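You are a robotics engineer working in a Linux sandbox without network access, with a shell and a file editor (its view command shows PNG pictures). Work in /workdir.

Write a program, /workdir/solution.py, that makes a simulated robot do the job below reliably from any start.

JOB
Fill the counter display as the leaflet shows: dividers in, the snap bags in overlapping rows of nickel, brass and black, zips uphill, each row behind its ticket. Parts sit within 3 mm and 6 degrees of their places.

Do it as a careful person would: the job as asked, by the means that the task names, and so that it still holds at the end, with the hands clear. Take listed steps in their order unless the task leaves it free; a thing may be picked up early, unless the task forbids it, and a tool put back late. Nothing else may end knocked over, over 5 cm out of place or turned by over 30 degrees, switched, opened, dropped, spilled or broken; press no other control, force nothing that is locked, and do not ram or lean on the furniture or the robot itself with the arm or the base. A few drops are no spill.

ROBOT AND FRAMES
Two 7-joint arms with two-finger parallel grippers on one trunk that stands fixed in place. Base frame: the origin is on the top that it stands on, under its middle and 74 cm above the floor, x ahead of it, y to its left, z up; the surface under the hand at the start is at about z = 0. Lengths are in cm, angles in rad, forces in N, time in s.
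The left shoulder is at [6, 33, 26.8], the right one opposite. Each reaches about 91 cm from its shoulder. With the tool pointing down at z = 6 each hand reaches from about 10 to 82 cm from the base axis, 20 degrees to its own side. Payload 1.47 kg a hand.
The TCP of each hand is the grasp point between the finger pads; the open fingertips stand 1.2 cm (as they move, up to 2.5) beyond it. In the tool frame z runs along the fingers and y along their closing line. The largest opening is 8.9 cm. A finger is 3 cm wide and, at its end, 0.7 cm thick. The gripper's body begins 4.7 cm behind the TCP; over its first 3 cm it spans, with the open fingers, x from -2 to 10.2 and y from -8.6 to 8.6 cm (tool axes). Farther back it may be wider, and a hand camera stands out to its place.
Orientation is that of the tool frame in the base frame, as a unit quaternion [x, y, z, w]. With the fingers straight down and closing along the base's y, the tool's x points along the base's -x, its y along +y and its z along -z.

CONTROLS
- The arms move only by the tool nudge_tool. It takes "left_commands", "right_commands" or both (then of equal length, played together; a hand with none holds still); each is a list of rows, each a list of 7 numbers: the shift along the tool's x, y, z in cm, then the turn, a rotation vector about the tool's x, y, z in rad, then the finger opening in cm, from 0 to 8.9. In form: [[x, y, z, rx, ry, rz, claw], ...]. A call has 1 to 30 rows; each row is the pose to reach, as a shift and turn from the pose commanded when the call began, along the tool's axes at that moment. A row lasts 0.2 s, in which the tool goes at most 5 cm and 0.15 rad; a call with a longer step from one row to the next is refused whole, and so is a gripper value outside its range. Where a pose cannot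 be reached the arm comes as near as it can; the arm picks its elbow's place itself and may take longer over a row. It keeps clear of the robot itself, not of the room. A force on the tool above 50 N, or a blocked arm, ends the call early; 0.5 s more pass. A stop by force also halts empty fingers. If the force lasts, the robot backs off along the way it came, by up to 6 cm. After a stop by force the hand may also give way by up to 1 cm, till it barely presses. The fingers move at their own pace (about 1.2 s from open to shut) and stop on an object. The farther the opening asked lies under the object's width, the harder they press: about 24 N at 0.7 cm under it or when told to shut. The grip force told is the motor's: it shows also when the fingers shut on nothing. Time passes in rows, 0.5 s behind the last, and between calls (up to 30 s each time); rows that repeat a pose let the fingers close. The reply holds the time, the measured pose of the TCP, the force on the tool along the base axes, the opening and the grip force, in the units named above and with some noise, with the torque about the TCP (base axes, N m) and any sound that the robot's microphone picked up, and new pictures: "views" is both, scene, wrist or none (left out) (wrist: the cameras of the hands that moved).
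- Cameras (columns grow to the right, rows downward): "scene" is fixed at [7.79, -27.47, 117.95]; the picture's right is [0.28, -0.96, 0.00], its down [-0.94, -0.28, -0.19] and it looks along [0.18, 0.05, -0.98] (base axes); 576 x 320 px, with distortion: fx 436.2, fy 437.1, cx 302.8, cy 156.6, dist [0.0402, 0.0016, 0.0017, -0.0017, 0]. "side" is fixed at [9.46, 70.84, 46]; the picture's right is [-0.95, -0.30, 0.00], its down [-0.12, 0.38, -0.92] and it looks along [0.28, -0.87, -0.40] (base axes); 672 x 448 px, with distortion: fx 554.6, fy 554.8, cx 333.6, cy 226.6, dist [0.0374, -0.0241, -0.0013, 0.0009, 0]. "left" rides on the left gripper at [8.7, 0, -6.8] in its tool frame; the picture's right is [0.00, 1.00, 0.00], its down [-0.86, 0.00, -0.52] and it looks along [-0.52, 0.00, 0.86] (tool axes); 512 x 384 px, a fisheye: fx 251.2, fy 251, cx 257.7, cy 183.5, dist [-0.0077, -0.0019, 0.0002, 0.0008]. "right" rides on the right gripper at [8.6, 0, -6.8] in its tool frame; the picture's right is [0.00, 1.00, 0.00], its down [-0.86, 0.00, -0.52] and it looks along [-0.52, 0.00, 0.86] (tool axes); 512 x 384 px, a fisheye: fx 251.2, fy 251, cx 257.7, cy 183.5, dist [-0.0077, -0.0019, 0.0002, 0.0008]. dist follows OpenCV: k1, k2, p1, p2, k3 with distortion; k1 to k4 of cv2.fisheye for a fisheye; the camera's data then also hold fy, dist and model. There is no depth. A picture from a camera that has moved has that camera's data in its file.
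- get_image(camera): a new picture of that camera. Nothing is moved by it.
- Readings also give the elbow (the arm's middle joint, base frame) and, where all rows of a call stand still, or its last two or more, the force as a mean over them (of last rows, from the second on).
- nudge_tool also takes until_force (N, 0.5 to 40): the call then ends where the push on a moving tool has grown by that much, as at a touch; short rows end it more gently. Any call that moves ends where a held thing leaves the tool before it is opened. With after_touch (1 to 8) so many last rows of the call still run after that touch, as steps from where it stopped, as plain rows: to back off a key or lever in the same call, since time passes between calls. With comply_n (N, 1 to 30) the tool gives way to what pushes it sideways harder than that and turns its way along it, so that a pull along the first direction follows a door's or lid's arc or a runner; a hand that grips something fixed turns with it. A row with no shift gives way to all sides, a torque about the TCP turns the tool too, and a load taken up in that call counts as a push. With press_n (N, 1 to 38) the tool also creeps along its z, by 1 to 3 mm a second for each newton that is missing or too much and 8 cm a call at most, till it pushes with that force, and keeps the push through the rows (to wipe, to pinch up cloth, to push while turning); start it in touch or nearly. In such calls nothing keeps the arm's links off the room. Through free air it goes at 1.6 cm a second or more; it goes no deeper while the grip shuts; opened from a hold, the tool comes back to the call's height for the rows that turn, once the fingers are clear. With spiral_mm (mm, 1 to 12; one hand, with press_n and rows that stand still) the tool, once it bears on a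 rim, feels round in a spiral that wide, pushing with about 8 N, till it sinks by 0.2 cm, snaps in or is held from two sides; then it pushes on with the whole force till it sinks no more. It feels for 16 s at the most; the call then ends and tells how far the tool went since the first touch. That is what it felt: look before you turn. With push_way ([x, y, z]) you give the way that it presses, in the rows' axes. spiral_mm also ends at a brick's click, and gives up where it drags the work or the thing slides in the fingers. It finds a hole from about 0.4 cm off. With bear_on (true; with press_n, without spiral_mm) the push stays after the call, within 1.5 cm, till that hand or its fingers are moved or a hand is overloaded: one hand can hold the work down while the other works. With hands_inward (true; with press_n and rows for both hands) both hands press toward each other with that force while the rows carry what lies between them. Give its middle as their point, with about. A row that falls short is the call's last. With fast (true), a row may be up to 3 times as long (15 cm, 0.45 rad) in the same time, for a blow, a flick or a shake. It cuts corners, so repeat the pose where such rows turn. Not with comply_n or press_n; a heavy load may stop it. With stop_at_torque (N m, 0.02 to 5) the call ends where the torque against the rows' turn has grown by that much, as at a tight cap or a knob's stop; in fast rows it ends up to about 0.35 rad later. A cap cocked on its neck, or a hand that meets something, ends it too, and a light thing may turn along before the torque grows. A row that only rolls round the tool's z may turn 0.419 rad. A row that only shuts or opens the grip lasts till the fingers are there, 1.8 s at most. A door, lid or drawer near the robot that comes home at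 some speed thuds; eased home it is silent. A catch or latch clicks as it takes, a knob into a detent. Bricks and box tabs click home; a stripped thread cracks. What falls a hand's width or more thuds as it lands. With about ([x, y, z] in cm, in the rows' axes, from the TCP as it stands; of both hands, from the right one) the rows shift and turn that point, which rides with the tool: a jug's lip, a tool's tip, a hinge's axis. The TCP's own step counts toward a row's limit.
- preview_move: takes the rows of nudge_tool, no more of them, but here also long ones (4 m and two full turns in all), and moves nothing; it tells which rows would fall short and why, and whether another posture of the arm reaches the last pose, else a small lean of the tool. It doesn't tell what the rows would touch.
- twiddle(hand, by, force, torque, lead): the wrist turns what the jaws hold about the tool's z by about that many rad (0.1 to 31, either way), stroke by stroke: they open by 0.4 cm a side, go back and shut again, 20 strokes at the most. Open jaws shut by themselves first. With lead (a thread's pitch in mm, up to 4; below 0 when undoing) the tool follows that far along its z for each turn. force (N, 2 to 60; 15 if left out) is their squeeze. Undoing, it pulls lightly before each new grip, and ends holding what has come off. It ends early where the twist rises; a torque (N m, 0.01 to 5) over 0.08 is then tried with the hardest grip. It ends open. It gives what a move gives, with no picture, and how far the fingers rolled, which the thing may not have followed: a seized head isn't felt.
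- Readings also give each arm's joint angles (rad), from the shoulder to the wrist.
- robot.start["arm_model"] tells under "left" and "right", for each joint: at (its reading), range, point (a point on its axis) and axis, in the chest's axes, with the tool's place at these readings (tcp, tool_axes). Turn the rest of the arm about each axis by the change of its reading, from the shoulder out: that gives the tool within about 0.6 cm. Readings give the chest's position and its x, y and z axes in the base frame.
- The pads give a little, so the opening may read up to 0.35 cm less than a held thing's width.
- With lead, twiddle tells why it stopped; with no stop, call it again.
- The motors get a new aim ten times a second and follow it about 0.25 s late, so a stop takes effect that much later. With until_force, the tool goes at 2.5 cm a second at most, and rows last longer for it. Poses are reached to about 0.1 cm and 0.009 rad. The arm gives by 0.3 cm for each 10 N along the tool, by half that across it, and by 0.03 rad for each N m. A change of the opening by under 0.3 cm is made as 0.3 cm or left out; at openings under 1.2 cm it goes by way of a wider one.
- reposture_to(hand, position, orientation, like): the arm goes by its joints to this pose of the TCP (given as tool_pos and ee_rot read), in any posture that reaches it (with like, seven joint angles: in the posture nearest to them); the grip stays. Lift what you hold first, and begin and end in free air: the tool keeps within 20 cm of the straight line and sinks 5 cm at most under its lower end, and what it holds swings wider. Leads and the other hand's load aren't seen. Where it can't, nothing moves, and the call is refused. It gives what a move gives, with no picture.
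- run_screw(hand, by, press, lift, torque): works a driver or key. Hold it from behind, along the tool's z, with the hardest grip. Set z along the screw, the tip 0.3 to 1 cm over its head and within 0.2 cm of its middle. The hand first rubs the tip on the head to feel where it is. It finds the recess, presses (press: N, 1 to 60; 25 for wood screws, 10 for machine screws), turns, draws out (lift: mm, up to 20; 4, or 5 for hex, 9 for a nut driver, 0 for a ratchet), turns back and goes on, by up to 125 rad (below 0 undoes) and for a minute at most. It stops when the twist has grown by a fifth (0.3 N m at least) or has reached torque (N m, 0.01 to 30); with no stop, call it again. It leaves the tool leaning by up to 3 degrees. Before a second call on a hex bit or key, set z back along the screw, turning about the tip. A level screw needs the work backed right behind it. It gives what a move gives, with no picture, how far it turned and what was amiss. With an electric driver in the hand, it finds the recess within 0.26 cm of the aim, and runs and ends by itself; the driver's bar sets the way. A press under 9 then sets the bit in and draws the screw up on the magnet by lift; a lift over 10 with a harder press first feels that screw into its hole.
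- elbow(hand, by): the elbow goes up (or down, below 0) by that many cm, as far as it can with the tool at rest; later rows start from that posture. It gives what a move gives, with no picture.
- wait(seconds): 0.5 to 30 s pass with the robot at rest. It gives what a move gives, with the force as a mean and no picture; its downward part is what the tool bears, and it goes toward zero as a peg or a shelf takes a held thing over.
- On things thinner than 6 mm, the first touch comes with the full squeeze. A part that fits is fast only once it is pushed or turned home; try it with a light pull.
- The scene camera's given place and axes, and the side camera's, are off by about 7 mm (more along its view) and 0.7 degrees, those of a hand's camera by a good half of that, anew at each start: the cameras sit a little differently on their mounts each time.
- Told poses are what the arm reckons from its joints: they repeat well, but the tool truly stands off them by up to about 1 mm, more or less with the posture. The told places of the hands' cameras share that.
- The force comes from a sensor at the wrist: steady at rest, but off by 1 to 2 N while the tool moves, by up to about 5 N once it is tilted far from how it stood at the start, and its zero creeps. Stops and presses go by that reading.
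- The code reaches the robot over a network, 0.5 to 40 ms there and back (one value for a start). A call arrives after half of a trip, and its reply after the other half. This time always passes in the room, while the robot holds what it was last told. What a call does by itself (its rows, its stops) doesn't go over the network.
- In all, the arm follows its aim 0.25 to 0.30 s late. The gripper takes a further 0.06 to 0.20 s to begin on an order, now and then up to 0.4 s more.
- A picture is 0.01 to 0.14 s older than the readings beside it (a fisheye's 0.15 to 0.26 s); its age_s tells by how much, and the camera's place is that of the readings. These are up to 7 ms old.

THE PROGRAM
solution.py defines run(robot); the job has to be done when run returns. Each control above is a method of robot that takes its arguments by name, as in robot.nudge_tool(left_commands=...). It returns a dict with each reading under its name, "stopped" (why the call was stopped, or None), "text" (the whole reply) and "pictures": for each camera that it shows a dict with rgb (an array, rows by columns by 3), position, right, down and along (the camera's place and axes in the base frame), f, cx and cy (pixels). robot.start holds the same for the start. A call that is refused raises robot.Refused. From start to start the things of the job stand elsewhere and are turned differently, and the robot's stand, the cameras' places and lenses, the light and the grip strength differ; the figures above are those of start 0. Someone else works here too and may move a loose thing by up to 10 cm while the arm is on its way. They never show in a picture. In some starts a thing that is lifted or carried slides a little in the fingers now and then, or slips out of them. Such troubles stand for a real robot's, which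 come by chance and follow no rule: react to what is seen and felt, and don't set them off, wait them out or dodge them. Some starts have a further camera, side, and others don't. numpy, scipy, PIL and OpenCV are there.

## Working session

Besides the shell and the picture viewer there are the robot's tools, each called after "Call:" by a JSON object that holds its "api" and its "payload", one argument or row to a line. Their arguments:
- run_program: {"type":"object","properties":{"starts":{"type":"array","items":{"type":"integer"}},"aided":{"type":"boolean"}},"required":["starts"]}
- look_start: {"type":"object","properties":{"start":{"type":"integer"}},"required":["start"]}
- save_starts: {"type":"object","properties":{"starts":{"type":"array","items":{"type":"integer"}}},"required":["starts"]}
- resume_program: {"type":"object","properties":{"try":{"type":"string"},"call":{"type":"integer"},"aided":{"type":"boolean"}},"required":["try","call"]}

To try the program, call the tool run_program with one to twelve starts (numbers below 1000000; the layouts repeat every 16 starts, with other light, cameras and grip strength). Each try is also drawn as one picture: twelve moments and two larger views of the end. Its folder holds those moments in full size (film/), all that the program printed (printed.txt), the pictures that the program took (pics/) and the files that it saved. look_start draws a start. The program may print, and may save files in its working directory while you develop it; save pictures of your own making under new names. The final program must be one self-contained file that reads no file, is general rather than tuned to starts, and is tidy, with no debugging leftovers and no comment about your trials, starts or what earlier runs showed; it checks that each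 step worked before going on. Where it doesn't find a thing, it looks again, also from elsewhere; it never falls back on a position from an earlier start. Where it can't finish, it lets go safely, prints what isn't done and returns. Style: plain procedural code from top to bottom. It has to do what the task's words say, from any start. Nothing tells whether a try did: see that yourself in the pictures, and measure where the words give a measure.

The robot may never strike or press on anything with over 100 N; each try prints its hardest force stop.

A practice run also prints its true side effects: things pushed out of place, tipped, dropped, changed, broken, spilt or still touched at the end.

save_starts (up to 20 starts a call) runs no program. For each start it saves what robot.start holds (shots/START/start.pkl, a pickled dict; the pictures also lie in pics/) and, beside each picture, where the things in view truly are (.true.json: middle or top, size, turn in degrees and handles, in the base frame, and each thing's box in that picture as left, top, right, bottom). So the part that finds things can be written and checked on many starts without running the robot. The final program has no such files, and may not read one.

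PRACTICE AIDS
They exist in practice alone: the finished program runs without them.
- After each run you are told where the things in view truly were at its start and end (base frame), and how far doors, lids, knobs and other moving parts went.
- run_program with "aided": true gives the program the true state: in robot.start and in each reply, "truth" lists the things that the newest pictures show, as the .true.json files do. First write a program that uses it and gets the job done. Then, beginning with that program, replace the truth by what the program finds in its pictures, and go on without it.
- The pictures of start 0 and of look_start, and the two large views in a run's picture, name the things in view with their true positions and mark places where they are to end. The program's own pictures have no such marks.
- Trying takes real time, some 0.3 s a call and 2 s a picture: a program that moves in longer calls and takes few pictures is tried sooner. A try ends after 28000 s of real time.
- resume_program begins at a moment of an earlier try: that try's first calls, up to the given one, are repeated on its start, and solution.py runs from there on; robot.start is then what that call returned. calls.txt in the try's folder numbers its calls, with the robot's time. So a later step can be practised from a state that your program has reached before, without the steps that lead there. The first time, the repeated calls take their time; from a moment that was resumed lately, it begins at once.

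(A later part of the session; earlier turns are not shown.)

```bash
cd /workdir && sed -n 1,370p dev/p5_job.py
```

```text
# ---------------------------------------------------------------- looking around

SWEEP = ((0, 0), (4, 28), (4, -28), (-14, 36), (-14, -36), (18, -34), (18, 30), (-16, 0))
ZONE = 52.0
HOVER = 7.5
MOST_FAILURES = 16


def look_any(st, target, distance, headings=None, pitch=-0.45):
    return (look(st, st['main'], target, distance, headings, pitch)
            or look(st, other(st['main']), target, distance, headings, pitch))


def sweep(st, distance, offsets):
    """Pictures of the table around the display."""
    views = [look_any(st, st['display'][0] + [*offset, 0], distance) for offset in offsets]
    return [view for view in views if view]


def find_display(st):
    """Find the display roughly with the fixed camera, then exactly from above. Returns that view."""
    for attempt in range(3):
        scene = make_view(st['robot'].get_image(camera='scene')['pictures']['scene'])
        found = search([scene], DISPLAY_PATTERN, flat_pose(40, 0, 0), (40, 100), 0.7, degrees(0, 175, 5), (), 2, 15)
        places = [pose[0] for score, pose in found if score > 0.15]
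        if attempt == 2:
            places += [np.array([32.0, y, 0]) for y in (0, -25, 25, -50, 50, -75, 75)]
        for place in places:
            st['main'] = min(HANDS, key=lambda h: apart(place, st['arms'][h]['base']))
            view = look(st, st['main'], place, 42)
            pose = view and spot_display(st, view, place)
            if pose:
                st['display'] = level(pose)
                return view
        take_over(st, HANDS[attempt % 2])
        park(st, HANDS[attempt % 2])
    raise Setback('the display is nowhere to be seen')


def calibrate_hand(st, hand):
    """Picture the display from all sides, to learn how a hand's camera sits on its mount."""
    sightings = []
    for quarter in range(4):
        headings = yaw_of(st['display'][1]) + quarter * np.pi / 2 + np.array([-0.4, 0.4])
        view = look(st, hand, st['display'][0] + 2 * Z, 25, headings, -0.1)
        pose = view and spot_display(st, view, st['display'][0])
        if pose:
            sightings = [s for s in sightings if apart(s[1][0], pose[0]) < 1.5] + [(view, pose)]
            st['display'] = level(pose)
    if len(sightings) < 2:
        st['hands'] = [other(hand)]
        raise Setback(f"the {hand} hand's camera can't make out the display")
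    calibrate(st, hand, sightings)
    note('calibrated', hand, len(sightings), st['mount'][hand], st['display'][0], np.degrees(yaw_of(st['display'][1])))  #dbg
    st['calibrated'].append(hand)
    return [view for view, _ in sightings]


def survey(st):
    """Map the table from high up, then calibrate the camera of the hand that is nearer to the display.

    Whatever lies beyond the mapped zone counts as tall."""
    for hand in HANDS:
        rise(st, hand, HIGH)
    views = [find_display(st), *sweep(st, 44, SWEEP[1:3])]
    beyond = flat_pose(65, st['display'][0][1], 0)
    for score, rough in search(views, LEAFLET_PATTERN, beyond, (20, 40), 0.7, degrees(-150, -30, 3)):
        note('leaflet %.2f' % score, rough[0], np.degrees(yaw_of(rough[1])))  #dbg
        if score > 0.55:
            exact = search(views, LEAFLET_PATTERN, rough, 2, 0.25, degrees(-4, 4, 1))[0][1]
            st['tall'].append(placed(exact, LEAFLET))
    st['tall'] += [solid(corners((20, 100), beyond[0][1] + side * np.array([ZONE + 3, 160]), (0, 28))) for side in (-1, 1)]
    st['surveyed'] = True
    views += calibrate_hand(st, st['main'])
    st['views'] = [remount(view, st['mount'][view['hand']]) for view in views]


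def is_loose(st, pose, views):
    """Whether a place lies on the open table, near the display and with bare wood around it."""
    local = apply(invert(st['display']), pose[0])
    wood = np.concatenate([values_at(view, WOOD, apply(pose, outline(4.6, 4.6, 0.3, 1.0))) for view in views])
    return ((abs(local[0]) > 13 or abs(local[1]) > 12) and abs(pose[0][1] - st['display'][0][1]) < ZONE
            and clearance(pose[0] + Z, tall_solids(st)) > 0.3 and (wood > 0.5).sum() > 0.4 * np.isfinite(wood).sum())


def candidates(st, part, views, centre, reach, count):
    """Places on the open table that look like the part, as (score, pose), the best first."""
    found = search(views, part['pattern'], flat_pose(*centre[:2], 0), reach, 0.2, part['yaws'], tall_solids(st), count)
    found = [(score - 0.3 * wrong_finish(part, views, pose), pose) for score, pose in found if is_loose(st, pose, views)]
    return sorted([f for f in found if f[0] > 0.42], key=lambda f: -f[0])


def guesses(st, part):
    """Likely places of a part: from the first pictures of the table, then from new ones."""
    taken = [placed(pose, kind['solid']) for kind, pose in st['emptied']]
    found = [f for f in candidates(st, part, st['views'], st['display'][0], (36, ZONE), 24)
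             if clearance(f[1][0] + Z, taken) > 0.8]
    note('guesses', part['name'], ['%.2f (%.0f,%.0f)' % (s, *p[0][:2]) for s, p in found[:5]])  #dbg
    yield from [pose for kind, pose in st['emptied'][::-1] if kind['kind'] == part['kind'] == 'ticket'][:1]
    found = [(score - 0.12 * (clearance(pose[0] + Z, st['stand'][:2]) < 13), pose)
             for score, pose in found[:3] if score > 0.7 * found[0][0]]
    yield from [pose for _, pose in sorted(found, key=lambda f: -f[0])]
    for offset in SWEEP:
        for view in sweep(st, 34, [offset]):
            found = candidates(st, part, [view], view['camera'][0], 26, 12)
            note('sweep', offset, ['%.2f (%.0f,%.0f)' % (s, *p[0][:2]) for s, p in found[:5]])  #dbg
            yield from [pose for _, pose in found[:2]]


def refine(part, view, rough, edges):
    """A standing or lying part's exact pose near a rough one, or None if it isn't there."""
    if part['kind'] == 'bag':
        score, pose = fit_pile(view, part, rough, 0.9, 12)
        note('  pile %.2f' % score, pose[0], truth_error(part, pose))  #dbg
        return pose if score > 0.18 else None
    pose, share, count = fit([view], rough, part[edges], (6, 4, 2), (0.5, 0.5, 0.03, 0.002, 0.002, 0.05))
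    note('  plate %.2f %d' % (share, count), pose[0], truth_error(part, pose))  #dbg
    least_share, least_count = (0.55, 3) if edges == 'top edges' else (0.7, 6)
    return level(pose) if share >= least_share and count >= least_count else None


def recognise(st, part, view, near):
    """The exact pose of such a part in a picture, near the given place if there are several, or None."""
    for _, rough in sorted(candidates(st, part, [view], near, 16, 10), key=lambda f: apart(f[1][0], near) / 40 - f[0])[:3]:
        rough = search([view], part['pattern'], rough, 0.6, 0.1, degrees(-6, 6, 1.5))[0][1]
        pose = refine(part, view, rough, 'edges')
        if pose and not wrong_finish(part, [view], pose):
            return pose
    return None


def inspect(st, part, guess):
    """Look closely at a likely place. Returns the part's pose, with a bag's zip toward +y, or None."""
    distance, pitch, slants = part['look']
    used = []
    for _ in range(4):
        headings = [yaw_of(guess[1]) + half + slant for half in (0, np.pi) for slant in slants]
        headings = [h for h in headings if all(abs(wrap(h - u)) > 0.15 for u in used)]
        view = look_any(st, guess[0] + 2 * Z, distance, headings, pitch) or look_any(st, guess[0] + Z, distance + 7)
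        pose = view and recognise(st, part, view, guess[0])
        if pose is None:
            return None
        if apart(pose[0], guess[0]) < 4 and abs(wrap(yaw_of(pose[1]) - yaw_of(guess[1]), np.pi)) < 0.5:
            if part['kind'] != 'bag':
                return pose
            ahead, behind = flap(view, pose), flap(view, turned(pose, np.pi))
            note('  flap %.3f %.3f shine %.2f' % (ahead, behind, shine([view], pose, PILE_INSIDE, outline(3.1, 3.7, 1.0, 0.8), 70)))  #dbg
            if max(ahead, behind) > 0.012 and max(ahead, behind) > 2.5 * min(ahead, behind):
                return pose if ahead > behind else turned(pose, np.pi)
            used.append(np.arctan2(-view['tool'][1][1, 0], -view['tool'][1][0, 0]))
        guess = pose
    return None


def track_display(st, view, blockers=(), trust=1.0):
    """Bring the display's pose up to date from a picture. Returns whether the picture showed it."""
    pose, share = fit_display(st, view, level(st['display']), (7, 4, 2), FLAT, blockers)
    if share < 0.65:
        pose = spot_display(st, view, st['display'][0], blockers)
    note('  display %.2f' % share, pose and pose[0], pose and np.degrees(yaw_of(pose[1])).round(2))  #dbg
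    if pose is None:
        return False
    change = pose[0] - st['display'][0]
    st['display'] = shifted(pose, (trust - 1) * change) if np.linalg.norm(change) < 0.3 else pose
    return True


def bare(view, pose):
    """What share of the table under and around a bag at this pose is bare in the picture."""
    wood = values_at(view, WOOD, apply(pose, corners(np.r_[-4.5:4.5:10j], np.r_[-4:6:11j], (0.9,))))
    return np.nan_to_num(wood, nan=0.7).mean()


# ---------------------------------------------------------------- picking and placing

def reach_for(st, hand, pose, gap, floor):
    """Postures in which the hand can come straight down to the pose with its camera above the floor's height."""
    refused = [hand == h and np.linalg.norm(pose[0] - p[0]) < 1.5 and np.linalg.norm(rotvec(pose[1].T @ p[1])) < 0.12
               for h, p in st['refused']]
    if any(refused) or apply(pose, [10.2, 0, -5.9])[2] < floor:
        return []
    return postures(st, hand, [shifted(pose, HOVER * Z), pose], gap)


def choose(st, part, source, targets, hands=None):
    """The easiest way to take a part to one of the targets, as (hand, grip, postures at the source, target)."""
    best, least = None, np.inf
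    ways = [(penalty + 3 * (hand != st['main']), hand, grip)
            for hand in hands or st['hands'] for penalty, grip in part['grips']]
    for penalty, hand, grip in sorted(ways, key=lambda w: w[0]):
        if penalty > least:
            break
        picks = reach_for(st, hand, chain(source, grip), part['open'], part['camera floor'])
        for extra, target in targets:
            if not picks or penalty + picks[0][0] + extra > least:
                continue
            puts = reach_for(st, hand, chain(chain(st['display'], target), grip), part['release'], 5.3)
            for pick, put in ((a, b) for a in picks for b in puts):
                cost = penalty + extra + pick[0] + put[0] + effort(pick[1], put[1])
                if cost < least:
                    best, least = (hand, grip, [(p[0] + (p is not pick), p[1]) for p in picks], target), cost
    return best


def approach(st, hand, pose, options, aside=0):
    """Bring the hand over a pose that it can come down to. A pose that the robot won't take isn't chosen again."""
    if not (travel(st, hand, shifted(pose, HOVER * Z + aside), options) and can_slide(st, hand, pose)):
        st['refused'].append((hand, pose))
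        raise Setback(f"the {hand} hand can't get there")


def lower(st, hand, goal, force):
    """Go down gently till something firm is in the way. Returns how far the hand stays above the goal."""
    short = np.inf
    for _ in range(4):
        arrived = slide(st, hand, goal, 0.4, until_force=force)
        before, short = short, st['aim'][hand][0][2] - goal[0][2]
        note('  lower short %.2f' % short, st['now'][hand + '_contact_force']) if not arrived else 0  #dbg
        if arrived or short < 0.3 or before - short < 0.25:
            break
    return short


def let_go(st, hand, gap):
    """Open the fingers and draw the hand up."""
    st['load'] = None
    set_gap(st, hand, gap)
    rise(st, hand, st['aim'][hand][0][2] + HOVER + 1, 1.5)


def held_pose(part, view, hold):
    """A plate's pose in the hand as the picture shows it; it may have slid down."""
    expected = chain(view['tool'], hold)
    for sag in (2.0, 0.02):
        pose, share, count = fit([view], expected, part['held edges'], (9, 5, 3, 2), (0.4, 0.1, sag, 0.003, 0.003, 0.02))
        if -1.8 < pose[0][2] - expected[0][2] < -0.4:
            break
    note('  held %.2f %d' % (share, count), chain(invert(expected), pose)[0], np.degrees(rotvec(chain(invert(expected), pose)[1])), view['gap'], 'TRUE', truth_held(part, expected))  #dbg
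    note('  end', measure(view, pose, DIVIDER_ENDS, 2, ())[3]) if part['kind'] == 'divider' else 0  #dbg
    if part['kind'] == 'divider' and part['failures'] < 2:
        if share < 0.45 or (measure(view, pose, DIVIDER_ENDS, 2, ())[3] < 0.06).any():
            raise Setback("the divider doesn't sit straight in the fingers")
    return chain(invert(view['tool']), pose) if share >= 0.6 else hold


def grasp(st, part, hand):
    """Shut the fingers. Returns whether they hold something as thick as the part."""
    return part['widths'][0] < set_gap(st, hand, part['shut']) < part['widths'][1]


def take_up(st, part, hand, points, back):
    """Take note of the load in a hand, and of the tool's pose at which it can be put back."""
    gap = gap_now(st, hand)
    st['load'], st['dropped'] = {**part, 'from': back, 'points': points, 'least gap': gap - min(0.3, gap / 2)}, None


def lift(st, hand):
    here = st['aim'][hand]
    slide(st, hand, shifted(here, 1.5 * Z), 0.5)
    rise(st, hand, here[0][2] + HOVER + 0.5)


def pick(st, part, source, plan):
    """Grasp and lift a part, every other time with the fingers less wide. Returns its pose in the hand."""
    hand, grip, options, _ = plan
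    opening = part['release'] + 0.3 if part['failures'] % 2 else part['open']
    take_over(st, hand)
    set_gap(st, hand, opening)
    approach(st, hand, chain(source, grip), options)
    seen = refine(part, snap(st, hand), source, 'top edges')
    if seen and apart(seen[0], source[0]) < 0.85:
        shift, rot = chain(invert(source), seen if hand in st['calibrated'] else source)
        source = chain(source, (shift * part['seen from above'], rot if part['kind'] == 'divider' else np.eye(3)))
    elif part['failures'] < 2:
        raise Setback(f"the {part['name']} is no longer where it was")
    at, hold = chain(source, grip), invert(grip)
    if lower(st, hand, at, 5) > 0.6 or not grasp(st, part, hand):
        note('  missed', gap_now(st, hand))  #dbg
        let_go(st, hand, opening)
        raise Setback(f"the fingers missed the {part['name']}")
    note('  gripped', gap_now(st, hand), st['now'][hand + '_grip_force'], st['now'][hand + '_contact_force'])  #dbg
    st['emptied'].append((part, source))
    take_up(st, part, hand, apply(hold, part['points']), at)
    lift(st, hand)
    return hold


def hover(st, part, hand, hold, target, heights=()):
    """Hold a part over its target and picture both, then from the lower heights. Returns the tool's pose at the target."""
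    heights, at = list(heights), chain(chain(st['display'], target), invert(hold))
    for round_number in range(len(heights) + 4):
        over, here = shifted(at, st['display'][1] @ [0, part['aside'], 0]), st['aim'][hand]
        if clearance(apply(over, hand_points(0.0)), st['stand']) < 0.5:
            over = at
        if apart(over[0], here[0]) > 1.8 or np.linalg.norm(rotvec(at[1].T @ here[1])) > 0.1:
            rise(st, hand, at[0][2] + HOVER)
            approach(st, hand, at, reach_for(st, hand, at, part['release'], 0), over[0] - at[0])
        elif heights:
            slide(st, hand, shifted(over, heights.pop(0) * Z), 1.5)
        elif round_number:
            return at
        view = snap(st, hand)
        seen = hold if part['kind'] == 'bag' else held_pose(part, view, hold)
        load = placed(chain(view['tool'], seen), part['solid'])
        if not track_display(st, view, [load], 0.5 if part['kind'] == 'bag' else 1.0):
            raise Setback('the display is out of sight')
        seat = apply(st['display'], target[0]), level(st['display'])[1] @ target[1]
        at = chain(seat, invert(seen))
    raise Setback('the display keeps moving')


def feel_for_slot(st, hand):
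    """Let the hand feel its way round on a rim until the ticket sinks into the slot."""
    still = [[0, 0, 0, 0, 0, 0, st['gap'][hand]]] * 2
    reply = st['robot'].nudge_tool(**{hand + '_commands': still}, press_n=6, spiral_mm=5,
                                   push_way=(-st['aim'][hand][1][2]).tolist())
    note('  spiral', pose_now({'now': reply}, hand)[0] - pose_now(st, hand)[0], reply['time_s'] - st['now']['time_s'])  #dbg
    settle(st, hand, reply, pose_now(st, hand))


def press_home(st, part, hand, target):
    """Let go of a plate and press on its top with one fingertip. Returns how far it stands too high."""
    here = st['aim'][hand]
    tips = apply(here, hand_points(0.0))[:, 2].min()
    if tips < WALL_Z:
        slide(st, hand, shifted(here, (WALL_Z - tips) * Z), 0.3)
    aside = 0.35 * here[1][:, 1] * np.sign(here[1][:, 1] @ (here[0] - st['arms'][hand]['base']))
    top = shifted(here, (target[0][2] + part['top'] - tips) * Z)
    st['load'] = None
    set_gap(st, hand, part['release'])
    rise(st, hand, top[0][2] + 1.6, 1.0)
    set_gap(st, hand, 0.0)
    slide(st, hand, shifted(top, aside + 0.9 * Z), 0.4)
    high = lower(st, hand, shifted(top, aside - 0.8 * Z), 4) - 0.8
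    note('  stands high by %.2f' % high)  #dbg
    slide(st, hand, shifted(top, (2.0 + max(high, 0)) * Z), 1.0)
    if high < -0.45:
        st['dropped'] = flat_pose(*here[0][:2], 0)
        raise Setback(f"the {part['name']} has fallen over")
    return high


def insert(st, part, hand, hold, target):
    """Lower a plate into its slot, a little to one side after another if it catches."""
    for shift in part['tries']:
        at = hover(st, part, hand, hold, chain(target, ([*shift, 0], np.eye(3))), [part['way in'][0][1]])
        *way, seat = [shifted(at, st['display'][1] @ [0, back, height]) for back, height in part['way in']]
        if all(lower(st, hand, goal, 3.5) < 0.4 for goal in way[1:]):
            if lower(st, hand, seat, 3.5) > part['allowed'] and part['kind'] == 'ticket':
                feel_for_slot(st, hand)
            held, load = st['aim'][hand], st['load']
            if held[0][2] - seat[0][2] < part['allowed']:
                if press_home(st, part, hand, target) < 0.35:
                    return
                set_gap(st, hand, part['release'])
                lower(st, hand, held, 4)
                set_gap(st, hand, part['shut'])
                st['load'] = load
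        note('  insert failed', shift)  #dbg
        rise(st, hand, way[0][0][2], 0.5)
    raise Setback(f"the {part['name']} won't go into its slot")


def deliver(st, part, hand, hold, target):
    if part['kind'] == 'bag':
        at = hover(st, part, hand, hold, target)
        if not slide(st, hand, shifted(at, 4 * Z), 1.5) or lower(st, hand, at, 4) > 1.5:
            raise Setback(f"something is in the way of the {part['name']}")
        let_go(st, hand, part['release'])
    else:
```

```bash
cd /workdir && sed -n 371,720p dev/p5_job.py; cat dev/dbg.py dev/x_drop.py dev/dv.py dev/build.sh dev/rep.sh
```

```text
        insert(st, part, hand, hold, target)
        rise(st, hand, st['aim'][hand][0][2] + HOVER - 2)


def set_down(st, hand, pose):
    """Put the load down with the tool at the pose or, if the hand can't get there, right below it."""
    load = st['load']
    rise(st, hand, pose[0][2] + HOVER)
    if not travel(st, hand, shifted(pose, HOVER * Z), reach_for(st, hand, pose, load['release'], 0)):
        pose = shifted(st['aim'][hand], (pose[0][2] - st['aim'][hand][0][2]) * Z)
        st['dropped'] = flat_pose(*pose[0][:2], 0)
    lower(st, hand, pose, 4)
    let_go(st, hand, load['release'])


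def put_back(st):
    """Put the load, if there is one, back where it came from."""
    try:
        if st['load']:
            back, edgewise = st['load']['from'], st['load']['kind'] != 'bag' and st['load']['release'] > 3
            set_down(st, st['working'], back)
            st['dropped'] = st['dropped'] or (flat_pose(*back[0][:2], 0) if edgewise else None)
    except Setback:
        pass


def relay(st, part, source, targets):
    """Carry a bag to a bare place from which it can be taken to a target. Returns its new pose, or None."""
    places = [pose for kind, pose in st['emptied'] if kind['kind'] == 'bag' and apart(pose[0], source[0]) > 9]
    for place in sorted(places, key=lambda p: apart(p[0], source[0])):
        ends = [(0, chain(invert(st['display']), pose)) for pose in (place, turned(place, np.pi))
                if choose(st, part, pose, targets)]
        plan = choose(st, part, source, ends, HANDS)
        view = plan and look_any(st, place[0], 22)
        if view and bare(view, place) > 0.93:
            hold, place = pick(st, part, source, plan), chain(st['display'], plan[3])
            note('  relay to', place[0])  #dbg
            set_down(st, plan[0], chain(place, invert(hold)))
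            return place
    return None


def drag(st, part, source, targets):
    """Draw a bag, with the fingertips on it, to where there is room to grasp it. Returns its new pose, or None."""
    goals = [shifted(source, length * way) for length in (4, 6.5) for way in RING]
    goals.sort(key=lambda goal: -bare(st['view'], goal) - 0.05 * min(clearance(goal[0] + Z, tall_solids(st)), 9))
    presses = [grip_on(heading, pitch, (0, 0, 1.7), 2.42) for pitch in (0, 0.12, 0.3, -0.3)
               for heading in np.arange(8) * np.pi / 4]
    for goal in [goal for goal in goals[:12] if choose(st, part, goal, targets)][:5] or goals[:2]:
        for hand, press in ((hand, press) for hand in (st['main'], other(st['main'])) for press in presses):
            at = chain(source, press)
            options = postures(st, hand, [shifted(at, HOVER * Z), at, chain(goal, press)], 0.0)
            if options:
                take_over(st, hand)
                set_gap(st, hand, 0.0)
                if travel(st, hand, shifted(at, HOVER * Z), options):
                    lower(st, hand, shifted(at, -0.6 * Z), 3)
                    slide(st, hand, shifted(st['aim'][hand], -0.2 * Z))
                    note('  drag', goal[0] - source[0], st['aim'][hand][0] - at[0], st['now'][hand + '_contact_force'])  #dbg
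                    slide(st, hand, shifted(st['aim'][hand], goal[0] - source[0]), 0.5)
                    note('  dragged', st['now'][hand + '_contact_force'])  #dbg
                    let_go(st, hand, 0.0)
                    return goal
    return None


# ---------------------------------------------------------------- things that have fallen

def find_fallen(st, part, place):
    """The pose of a part that lies near a place, on the table or on top of something, or None."""
    shape, top = part['fallen'], look_any(st, place, 30)
    seated = [apply(st['display'], spot[0]) for kind, spot in st['done']
              if kind['kind'] == part['kind'] == 'bag' and COLOUR[kind['finish']] == COLOUR[part['finish']]]
    found = top and search([top], shape['pattern'], flat_pose(*place[:2], 0, 2), 16, 0.2, shape['yaws'], tall_solids(st), 8)
    found = [(score - apart(pose[0], place) / 50, pose) for score, pose in found or []
             if score > 0.4 and all(apart(pose[0], spot) > 3.2 for spot in seated)]
    note('  stray?', ['%.2f (%.0f,%.0f)' % (s, *p[0][:2]) for s, p in found])  #dbg
    for _, rough in sorted(found, key=lambda f: -f[0])[:3]:
        views = [look_any(st, rough[0], 21, yaw_of(rough[1]) + side * np.pi / 2 + np.array([0, -0.4, 0.4]), -0.1)
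                 for side in (-1, 1)]
        pose = measure_fallen(part, [top] + [view for view in views if view], rough)
        if pose:
            return pose
    return None


def measure_fallen(part, views, rough):
    """A fallen part's place, height and, for a plate, tilt from several pictures, or None if they don't agree on it."""
    shape = part['fallen']
    levels = [search(views, shape['pattern'], shifted(rough, rise_by * Z), 2, 0.1, degrees(-9, 9, 3))[0]
              for rise_by in np.arange(-1.8, 4.5, 0.4)]
    score, pose = max(levels, key=lambda f: f[0])
    note('  stray level %.2f' % score, pose[0], np.degrees(yaw_of(pose[1])).round())  #dbg
    if part['kind'] == 'bag':
        return pose if score > 0.4 else None
    fits = [fit(views, chain(pose, (0 * Z, turn(X, roll))), shape['edges'], (8, 5, 3, 2), (1, 1, 1, 0.4, 0.2, 0.1))
            for roll in (0, -0.45, 0.45)]
    pose, share, count = max(fits, key=lambda f: f[1])
    note('  stray fit %.2f %d' % (share, count), pose[0], pose[1][:, 2], np.degrees(yaw_of(pose[1])).round(), headline(views, pose), headline(views, turned(pose, np.pi)), truth_list(part))  #dbg
    if part['kind'] == 'ticket' and headline(views, turned(pose, np.pi)) > headline(views, pose):
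        pose = turned(pose, np.pi)
    return pose if share > 0.55 and count >= 20 else None


def pinches(st, part, pose):
    """Ways to pinch a fallen part with no wall or divider between the fingers, as (hand, tool's pose, postures)."""
    span = part['fallen']['span']
    swept = corners(np.linspace(-1.5, 1.5, 7), np.linspace(-span / 2 - 1.5, span / 2 + 1.5, 40), (fingertip(span),))
    walls = [placed(st['display'], wall) for wall in DISPLAY_SOLIDS[1:5]]
    walls += [placed(chain(st['display'], spot), kind['solid']) for kind, spot in st['done'] if kind['kind'] != 'bag']
    ways = []
    for penalty, grip in part['fallen']['pinches']:
        at = chain(pose, grip)
        while clearance(apply(at, swept), walls) < 0.05:
            at, penalty = shifted(at, 0.1 * Z), penalty + 0.6
        for hand in HANDS:
            options = reach_for(st, hand, at, span + 1.4, 5.6)
            if options:
                ways.append((penalty + options[0][0] + 2 * (hand != st['main']) + part['failures'] * st['dice'].random(),
                             hand, at, options))
    return [way[1:] for way in sorted(ways, key=lambda w: w[0])]


def pinch(st, part, pose, hand, at, options):
    """Take hold of a fallen part by two opposite edges and lift it."""
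    span = part['fallen']['span']
    take_over(st, hand)
    set_gap(st, hand, span + 1.4)
    approach(st, hand, at, options)
    short = lower(st, hand, at, 4)
    if short > 0.05:
        slide(st, hand, shifted(st['aim'][hand], (fingertip(span) - fingertip(span + 1.4) - 0.12) * Z))
    if short > 1.6 or set_gap(st, hand, span - 0.5) < span - 0.33:
        note('  pinch missed', short, gap_now(st, hand))  #dbg
        let_go(st, hand, span + 1.4)
        raise Setback(f"the fingers missed the {part['name']}")
    note('  pinched', short, gap_now(st, hand), st['now'][hand + '_grip_force'], st['now'][hand + '_contact_force'])  #dbg
    points = apply(chain(invert(at), pose), part['fallen']['pattern'][0])
    take_up(st, {**part, 'release': span + 1.0}, hand, points, st['aim'][hand])
    lift(st, hand)


def backed(pose):
    return chain(pose, (-9 * Z, np.eye(3)))


def plan_meeting(st, part, giver, grip, targets):
    """Where the hands can meet with a plate between them, as (the giver's pose, the other hand's plan, its pose)."""
    best, least = None, np.inf
    for x, y, yaw in ((x, y, yaw) for x in (32, 40, 25) for y in (0, -10, 10) for yaw in (0, -0.5, 0.5)):
        plate = np.array([x, y, 16.0]), turn(Z, yaw + np.pi * (giver == 'left')) @ turn(X, np.pi / 4)
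        offer, upright = chain(plate, grip), chain(plate, part['fallen']['upright'])
        gives = postures(st, giver, [backed(offer), offer], part['fallen']['span'] + 1.4)
        plan = gives and gives[0][0] < least and choose(st, part, upright, targets, [other(giver)])
        takes = plan and postures(st, plan[0], [backed(chain(upright, plan[1])), chain(upright, plan[1])], 4.0)
        if takes and gives[0][0] + takes[0][0] < least:
            best, least = (offer, plan, chain(upright, plan[1])), gives[0][0] + takes[0][0]
        if least < 1:
            break
    return best


def beside_other(st, hand, move):
    """Make a move of one hand while the other stays where it is."""
    joints = joints_now(st, other(hand))
    tool, pivots, _ = forward(st['arms'][other(hand)], joints)
    st['tall'].append(solid(np.r_[apply(tool, hand_points(gap_now(st, other(hand)))), pivots[3:] + 5 * Z, pivots[3:] - 5 * Z]))
    st['working'], index = hand, len(st['tall']) - 1
    done = move()
    del st['tall'][index]
    return done


def hand_over(st, part, giver, offer, plan, take):
    """Pass a plate that is pinched by its edges to the other hand, which takes it by its faces."""
    taker, load = plan[0], st['load']
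    if not travel(st, giver, offer, postures(st, giver, [offer, backed(offer)], gap_now(st, giver))):
        raise Setback(f"the {giver} hand can't get there")
    st['load'], st['dropped'] = None, flat_pose(*offer[0][:2], 0)
    set_gap(st, taker, 4.0)
    options = postures(st, taker, [backed(take), take], 4.0)
    near = beside_other(st, taker, lambda: travel(st, taker, backed(take), options))
    taken = near and slide(st, taker, take, 0.8) and grasp(st, part, taker)
    note('  hand-over', near, taken, gap_now(st, taker), st['now'][taker + '_contact_force'], truth_snap(st, taker, part))  #dbg
    keeper, leaver = (taker, giver) if taken else (giver, taker)
    set_gap(st, leaver, load['release'] if taken else 4.0)
    if near:
        slide(st, leaver, backed(st['aim'][leaver]), 1.5)
    beside_other(st, leaver, lambda: park(st, leaver))
    st['working'] = keeper
    if not taken:
        st['load'] = load
        raise Setback(f"the {taker} hand can't take the {part['name']} over")
    homes = [pose for kind, pose in st['emptied'] if kind['name'] == part['name']] or [chain(st['display'], plan[3])]
    take_up(st, part, taker, apply(invert(plan[1]), part['points']), chain(homes[-1], plan[1]))


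def stand_up(st, part, pose, targets):
    """Bring a fallen plate to one of the targets, by way of both hands. Returns that target."""
    for giver, at, options in pinches(st, part, pose):
        grip = min((grip for _, grip in part['fallen']['pinches']),
                   key=lambda g: apart(apply(pose, g[0]), at[0]) + np.abs(pose[1] @ g[1] - at[1]).sum())
        meeting = other(giver) in st['hands'] and plan_meeting(st, part, giver, grip, targets)
        if meeting:
            taker, grip, _, target = meeting[1]
            if taker not in st['calibrated']:
                calibrate_hand(st, taker)
            pinch(st, part, pose, giver, at, options)
            hand_over(st, part, giver, *meeting)
            deliver(st, part, taker, invert(grip), target)
            return target
    raise Setback(f"the fallen {part['name']} is out of reach")


def take_back(st, part, pose):
    """Lift a bag off whatever it has fallen on and lay it where a bag has been. Returns its new pose."""
    places = [turned(place, half) for kind, place in st['emptied'][::-1] if kind['kind'] == 'bag' for half in (0, np.pi)]
    for hand, at, options in pinches(st, part, pose):
        for place in places:
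            back = chain(shifted(place, Z), chain(invert(pose), at))
            if apart(place[0], pose[0]) > 8 and reach_for(st, hand, back, 6.2, 5.6):
                pinch(st, part, pose, hand, at, options)
                set_down(st, hand, back)
                return place
    raise Setback(f"the fallen {part['name']} is out of reach")


# ---------------------------------------------------------------- the job

def sits_right(st, part, spot):
    """Whether a bag has come to rest on its spot. A plate has been felt to be home."""
    view = snap(st, st['working'])
    track_display(st, view, trust=0.5)
    expected = chain(st['display'], spot)
    if part['kind'] != 'bag':
        note('  seated TRUE', truth_in_display(part, spot))  #dbg
        return True
    score, pose = fit_pile(view, part, expected, 1.2, 14)
    shift, rot = chain(invert(expected), pose)
    note('  misfit %.2f' % score, shift, np.degrees(rotvec(rot)), 'TRUE', truth_in_display(part, spot))  #dbg
    return score > 0.25 and abs(shift[0]) < 0.65 and abs(shift[1] - 0.35) < 0.8 and abs(yaw_of(rot)) < 0.22


def attempt(st, part, targets):
    """Take a part one step on from where it is thought to be. Returns the target that it is now on, or None."""
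    fallen = st['dropped'] and find_fallen(st, part, st['dropped'][0])
    if fallen and part['kind'] == 'bag' and fallen[0][2] < 1.5:
        part['near'], fallen = level(fallen), None
    source = None if fallen else inspect(st, part, part['near'])
    if not (source or st['dropped'] or part['kind'] == 'bag'):
        fallen = find_fallen(st, part, part['near'][0])
    st['dropped'] = fallen and level(fallen)
    if fallen and part['kind'] == 'bag':
        part['near'] = take_back(st, part, fallen)
        return None
    if fallen:
        return stand_up(st, part, fallen, targets)
    part['near'] = source
    if not source:
        return None
    if part['kind'] == 'ticket' and source[1][:, 1] @ source[0] < 0:
        source = turned(source, np.pi)
    plan = choose(st, part, source, targets)
    note(part['name'], 'at', source[0], 'plan', plan and (plan[0], plan[1][1][:, 2], plan[2][0][1]))  #dbg
    if part['kind'] == 'bag' and (plan is None or part['failures'] % 4 == 3):
        part['near'] = (plan is None and relay(st, part, source, targets)) or drag(st, part, source, targets)
        return None
    if plan is None:
        part['near'] = None
        return None
    if plan[0] not in st['calibrated']:
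        calibrate_hand(st, plan[0])
    deliver(st, part, plan[0], pick(st, part, source, plan), plan[3])
    return plan[3]


def fill(st, part, spots):
    """Fetch a part and put it on one of the spots, given as (cost, pose in the display's frame)."""
    targets = [(cost, chain(spot, (part['lead'] * Y, np.eye(3)))) for cost, spot in spots]
    part['failures'], st['dropped'] = 0, None
    for guess in guesses(st, part):
        part['near'], limit = guess, min(part['failures'] + 8, MOST_FAILURES)
        while part['near'] and part['failures'] < limit:
            try:
                target = attempt(st, part, targets)
                if target:
                    spot = chain(target, (-part['lead'] * Y, np.eye(3)))
                    if sits_right(st, part, spot):
                        st['done'].append((part, spot))
                        return
                    st['dropped'] = level(chain(st['display'], spot))
            except Setback as reason:
                note('SETBACK', reason)  #dbg
                if 'slipped' in str(reason): after_slip(st, part)  #dbg
                put_back(st)
            part['failures'] += bool(part['near'])
        if part['failures'] == MOST_FAILURES:
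            break
    raise Setback(f"no {part['name']} can be found and brought to its place")


def bag_spot(finish, tier):
    rot = turn(X, SLOPE)
    return np.array([LANE_X[finish], RAMP_Y[tier], FLOOR_Z]) + rot @ [0, 3.5, 0.12], rot


def begin(robot):
    start = robot.start
    st = {'robot': robot, 'now': start, 'arms': {h: read_arm(start, h) for h in HANDS}, 'tall': [], 'done': [],
          'display': None, 'hands': HANDS, 'refused': [], 'emptied': [], 'calibrated': [], 'surveyed': False, 'working': None, 'load': None, 'dropped': None,
          'gap': dict.fromkeys(HANDS, 8.9), 'mount': {h: np.zeros(6) for h in HANDS}, 'dice': np.random.default_rng(0)}
    st['aim'] = {h: pose_now(st, h) for h in HANDS}
    st['lens'] = {h: chain(invert(st['aim'][h]), make_view(start['pictures'][h])['told']) for h in HANDS}
    st['stand'] = stand_solids(st)
    return st


def divider_spots(st):
    free = [x for x in (-SLOT_X, SLOT_X) if all(abs(spot[0][0] - x) > 1 for _, spot in st['done'])]
    return [(0, flat_pose(x, 0.9, yaw, 0.2)) for x in free for yaw in (np.pi / 2, -np.pi / 2)]


def ticket_spots(finish):
    return [(4 * half, flat_pose(LANE_X[finish], POCKET_Y, half * np.pi, 0.2)) for half in (0, 1)]


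def run(robot):
    st = begin(robot)
    watch(st)  #dbg
    try:
        survey(st)
        for _ in range(2):
            fill(st, divider(), divider_spots(st))
        for tier in (2, 1, 0):
            for finish in FINISHES:
                fill(st, bag(finish, tier), [(0, bag_spot(finish, tier))])
        for finish in ('brass', 'black', 'nickel'):
            fill(st, ticket(finish), ticket_spots(finish))
        park(st, st['working'])
    except Setback as reason:
        print('Not finished:', reason)
    finally:  #dbg
        finish_log(st)  #dbg




import pickle, time
np.set_printoptions(suppress=True, linewidth=220, precision=2, floatmode='fixed')
LOG = []; TR = {'last': [], 'all': {}, 'st': None}; OUT = []
def note(*a):
    st = TR['st']
    OUT.append('[%d|%.0f] ' % (len(LOG) - 1, st['now']['time_s'] if st else 0) + ' '.join(str(x) for x in a))
    open('notes.txt', 'a').write(OUT[-1] + '\n')
def truth_pose(t):
    return flat_pose(*t['centre'][:2], np.radians(t['yaw']), t['centre'][2])
def _match(part):
    key = {'divider': 'row divider', 'bag': '%s snap bag' % part['finish'], 'ticket': '%s ticket' % part['finish']}[part['kind']]
    return [t for t in TR['last'] if t['name'] == key]
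def truth_error(part, pose):
    T = _match(part)
    if not T: return ''
    t = min(T, key=lambda t: apart(t['centre'], pose[0])); P = truth_pose(t)
    if part['kind'] == 'divider': P = turned(P, np.pi / 2)
    d = chain(invert(P), pose)
    return 'err %s %.1f' % (d[0][:2], np.degrees(wrap(yaw_of(d[1]), np.pi)))
def truth_in_display(part, spot):
    T = _match(part); D = [t for t in TR['last'] if t['name'] == 'counter display']
    if not T or not D: return ''
    D = level(truth_pose(D[0]))
    if abs(wrap(yaw_of(D[1]) - yaw_of(TR['st']['display'][1]))) < 0.02: D = flat_pose(*D[0][:2], yaw_of(TR['st']['display'][1]))
    t = min(T, key=lambda t: apart(apply(invert(D), t['centre']), spot[0])); d = chain(invert(D), truth_pose(t))
    return '%s yaw %.0f tilt %s' % (d[0], np.degrees(yaw_of(d[1])), t['tilt'])
def truth_held(part, expected):
    T = _match(part)
    if not T: return ''
    mid = apply(expected, {'divider': [0, 0, 2.7], 'ticket': [0, 0, 2.2], 'bag': [0, 1.0, 0.9]}[part['kind']])
    t = min(T, key=lambda t: np.linalg.norm(np.array(t['centre']) - mid))
    return '%s tilt %s' % ((np.array(t['centre']) - mid) @ expected[1], t['tilt'])
def watch(st):
    TR['st'] = st; robot = st['robot']; TR['t0'] = time.time()
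    def wrapm(name):
        f = getattr(robot, name)
        def g(**k):
            try: r = f(**k)
            except robot.Refused as e:
                note('REFUSED', name, str(e)[:60], joints_now(st, k['hand']) if 'hand' in k else '', np.array(k.get('like', [])), np.array(k.get('position', []))); raise
            if r.get('stopped') and 'as was asked' not in r['stopped']: note('STOP', name, r['stopped'][:200])
            for l in r.get('text', '').split('\n'):
                if ('short' in l and name != 'preview_move') or 'sound' in l.lower() or 'hear' in l.lower(): note('TEXT', l[:200])
            if name == 'get_image' and 'truth' in r: TR['last'] = r['truth']
            return r
        setattr(robot, name, g)
    for n in ('nudge_tool', 'reposture_to', 'get_image', 'wait', 'preview_move'): wrapm(n)
_snap = snap
def snap(st, hand):
    v = _snap(st, hand)
    LOG.append(dict(view={k: x for k, x in v.items()}, truth=TR['last'], told_tool=pose_now(st, hand), t=st['now']['time_s'], joints=joints_now(st, hand), display=st.get('display')))
    return v
def finish_log(st):
    keep = {k: v for k, v in st.items() if k not in ('robot', 'now', 'views', 'view')}
    pickle.dump(LOG, open('log.pkl', 'wb')); pickle.dump(keep, open('st.pkl', 'wb'))
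    print('real %.0f s, %d pictures, %d done' % (time.time() - TR['t0'], len(LOG), len(st['done'])))
def after_slip(st, part):
    hand = st['working']
    note('SLIP', part['name'], 'tool', pose_now(st, hand)[0], 'lifts', len(st['emptied']))
    st['robot'].wait(seconds=1.0)
    for cam in ('scene', hand):
        r = st['robot'].get_image(camera=cam)
        note('   after', cam, [(t['name'], t['centre'], t['yaw'], t['tilt']) for t in r.get('truth', []) if part['name'].split()[-1] in t['name'] and (part['finish'] or '') in t['name']])
def restore(robot, run, done, hand='right', gap=0.0, emptied=None):
    st = pickle.load(open('/workdir/runs/%s/st.pkl' % run, 'rb')); L = pickle.load(open('/workdir/runs/%s/log.pkl' % run, 'rb'))
    fresh = lambda p: divider() if p['kind'] == 'divider' else ticket(p['finish']) if p['kind'] == 'ticket' else bag(p['finish'])
    st.update(robot=robot, now=robot.start, load=None, refused=[], working=hand, done=[(fresh(p), s) for p, s in st['done'][:done]],
              emptied=[(fresh(p), s) for p, s in st['emptied'][:done if emptied is None else emptied]])
    st['aim'] = {h: pose_now(st, h) for h in HANDS}; st['gap'][hand] = gap; st['stand'] = stand_solids(st)
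    st['display'] = [e for e in L if e['t'] <= robot.start['time_s'] + 6][-1]['display']
    st['views'] = [remount({k: v for k, v in e['view'].items() if k != 'layers'}, st['mount'][e['view']['hand']]) for e in L[:7]]
    watch(st)
    return st
def truth_list(part):
    return [(t['centre'], t['yaw'], t['tilt']) for t in _match(part)]
def truth_snap(st, hand, part):
    st['robot'].get_image(camera=hand)
    return truth_list(part)
# dev harness: drop plates on purpose, let the program recover
_lift = lift
DROP = {'left': 0}
def lift(st, hand):
    _lift(st, hand)
    if DROP['left'] and st['gap'][hand] in (0.0, 4.15):
        DROP['left'] -= 1
        rng = DROP['rng']; here = st['aim'][hand]
        far = rng.choice([0, 0, 0.3, 0.6]) if 'far' not in DROP else DROP['far']
        goal = shifted(here, (st['display'][0] - here[0]) * [far, far, 0] + [rng.normal() * 0.7, rng.normal() * 0.7, 1])
        goal = (goal[0], turn(Z, rng.normal() * (0.05 + far)) @ goal[1])
        slide(st, hand, goal)
        shut = st['gap'][hand]
        note('DROP', far, goal[0])
        st['robot'].nudge_tool(**{hand + '_commands': [[0, 0, 0, 0, 0, 0, shut + 1.5]]})
        settle(st, hand, st['robot'].nudge_tool(**{hand + '_commands': [[0, 0, 0, 0, 0, 0, shut]]}), st['aim'][hand])
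def run(robot):
    st = begin(robot); watch(st)
    DROP['rng'] = np.random.default_rng(int(abs(robot.start['right_tool_pos'][0] * 1000 + robot.start['left_tool_pos'][1] * 77)))
    try:
        survey(st)
        jobs = [(divider(), lambda: divider_spots(st))] + [(ticket(f), lambda f=f: ticket_spots(f)) for f in DROP['rng'].permutation(FINISHES)[:1]]
        for part, spots in jobs:
            DROP['left'] = 1
            try: fill(st, part, spots())
            except Setback as reason: note('GAVE UP', reason)
    finally:
        finish_log(st)
MOST_FAILURES = 4
import pickle,sys,glob,os,time
for f in ('p1_geom','p2_arm','p3_cam','p4_see','p5_job'):
    if os.path.exists(f'/workdir/dev/{f}.py'): exec(compile(open(f'/workdir/dev/{f}.py').read(),f,'exec'))
def note(*a): print(*a)
def truth_error(*a): return ""
truth_in_display=truth_held=truth_error
from cam import save,tile,up
np.set_printoptions(suppress=True,linewidth=200,precision=3)
def load(run): return pickle.load(open(glob.glob(f'/workdir/runs/{run}*/log.pkl')[0],'rb'))
def rect(view,pose,xr,yr,res):
    a=np.arange(xr[0],xr[1],res); b=np.arange(yr[1],yr[0],-res)
    P=apply(pose,np.stack(np.broadcast_arrays(a[None,:],b[:,None],0.0),-1))
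    m=project(view,P).astype(np.float32)
    return cv2.remap(view['rgb'],m[...,0],m[...,1],cv2.INTER_CUBIC)
def label(im,t,col=(255,255,0)):
    im=np.ascontiguousarray(im).copy(); cv2.putText(im,str(t),(3,12),0,0.4,col,1); return im
#!/bin/bash
cd /workdir/dev
if [ "$1" = final ]; then cat p1_geom.py p2_arm.py p3_cam.py p4_see.py p5_job.py | grep -v '#dbg$' > ../solution.py
else cat p1_geom.py p2_arm.py p3_cam.py p4_see.py p5_job.py dbg.py $2 > ../solution.py; fi
python3 -c "import ast;src=open('/workdir/solution.py').read();exec(compile(src,'s','exec'),{})" && wc -l ../solution.py
#!/bin/bash
# short report of runs
for d in /workdir/runs/$1*; do echo "== $d"; grep -E "SETBACK|SLIP|after |insert failed|TEXT|STOP reposture|calibrated|spiral|drag |relay|stray" $d/notes.txt | cut -c1-${2:-170}; echo "refused: $(grep -c REFUSED $d/notes.txt)"; done
```

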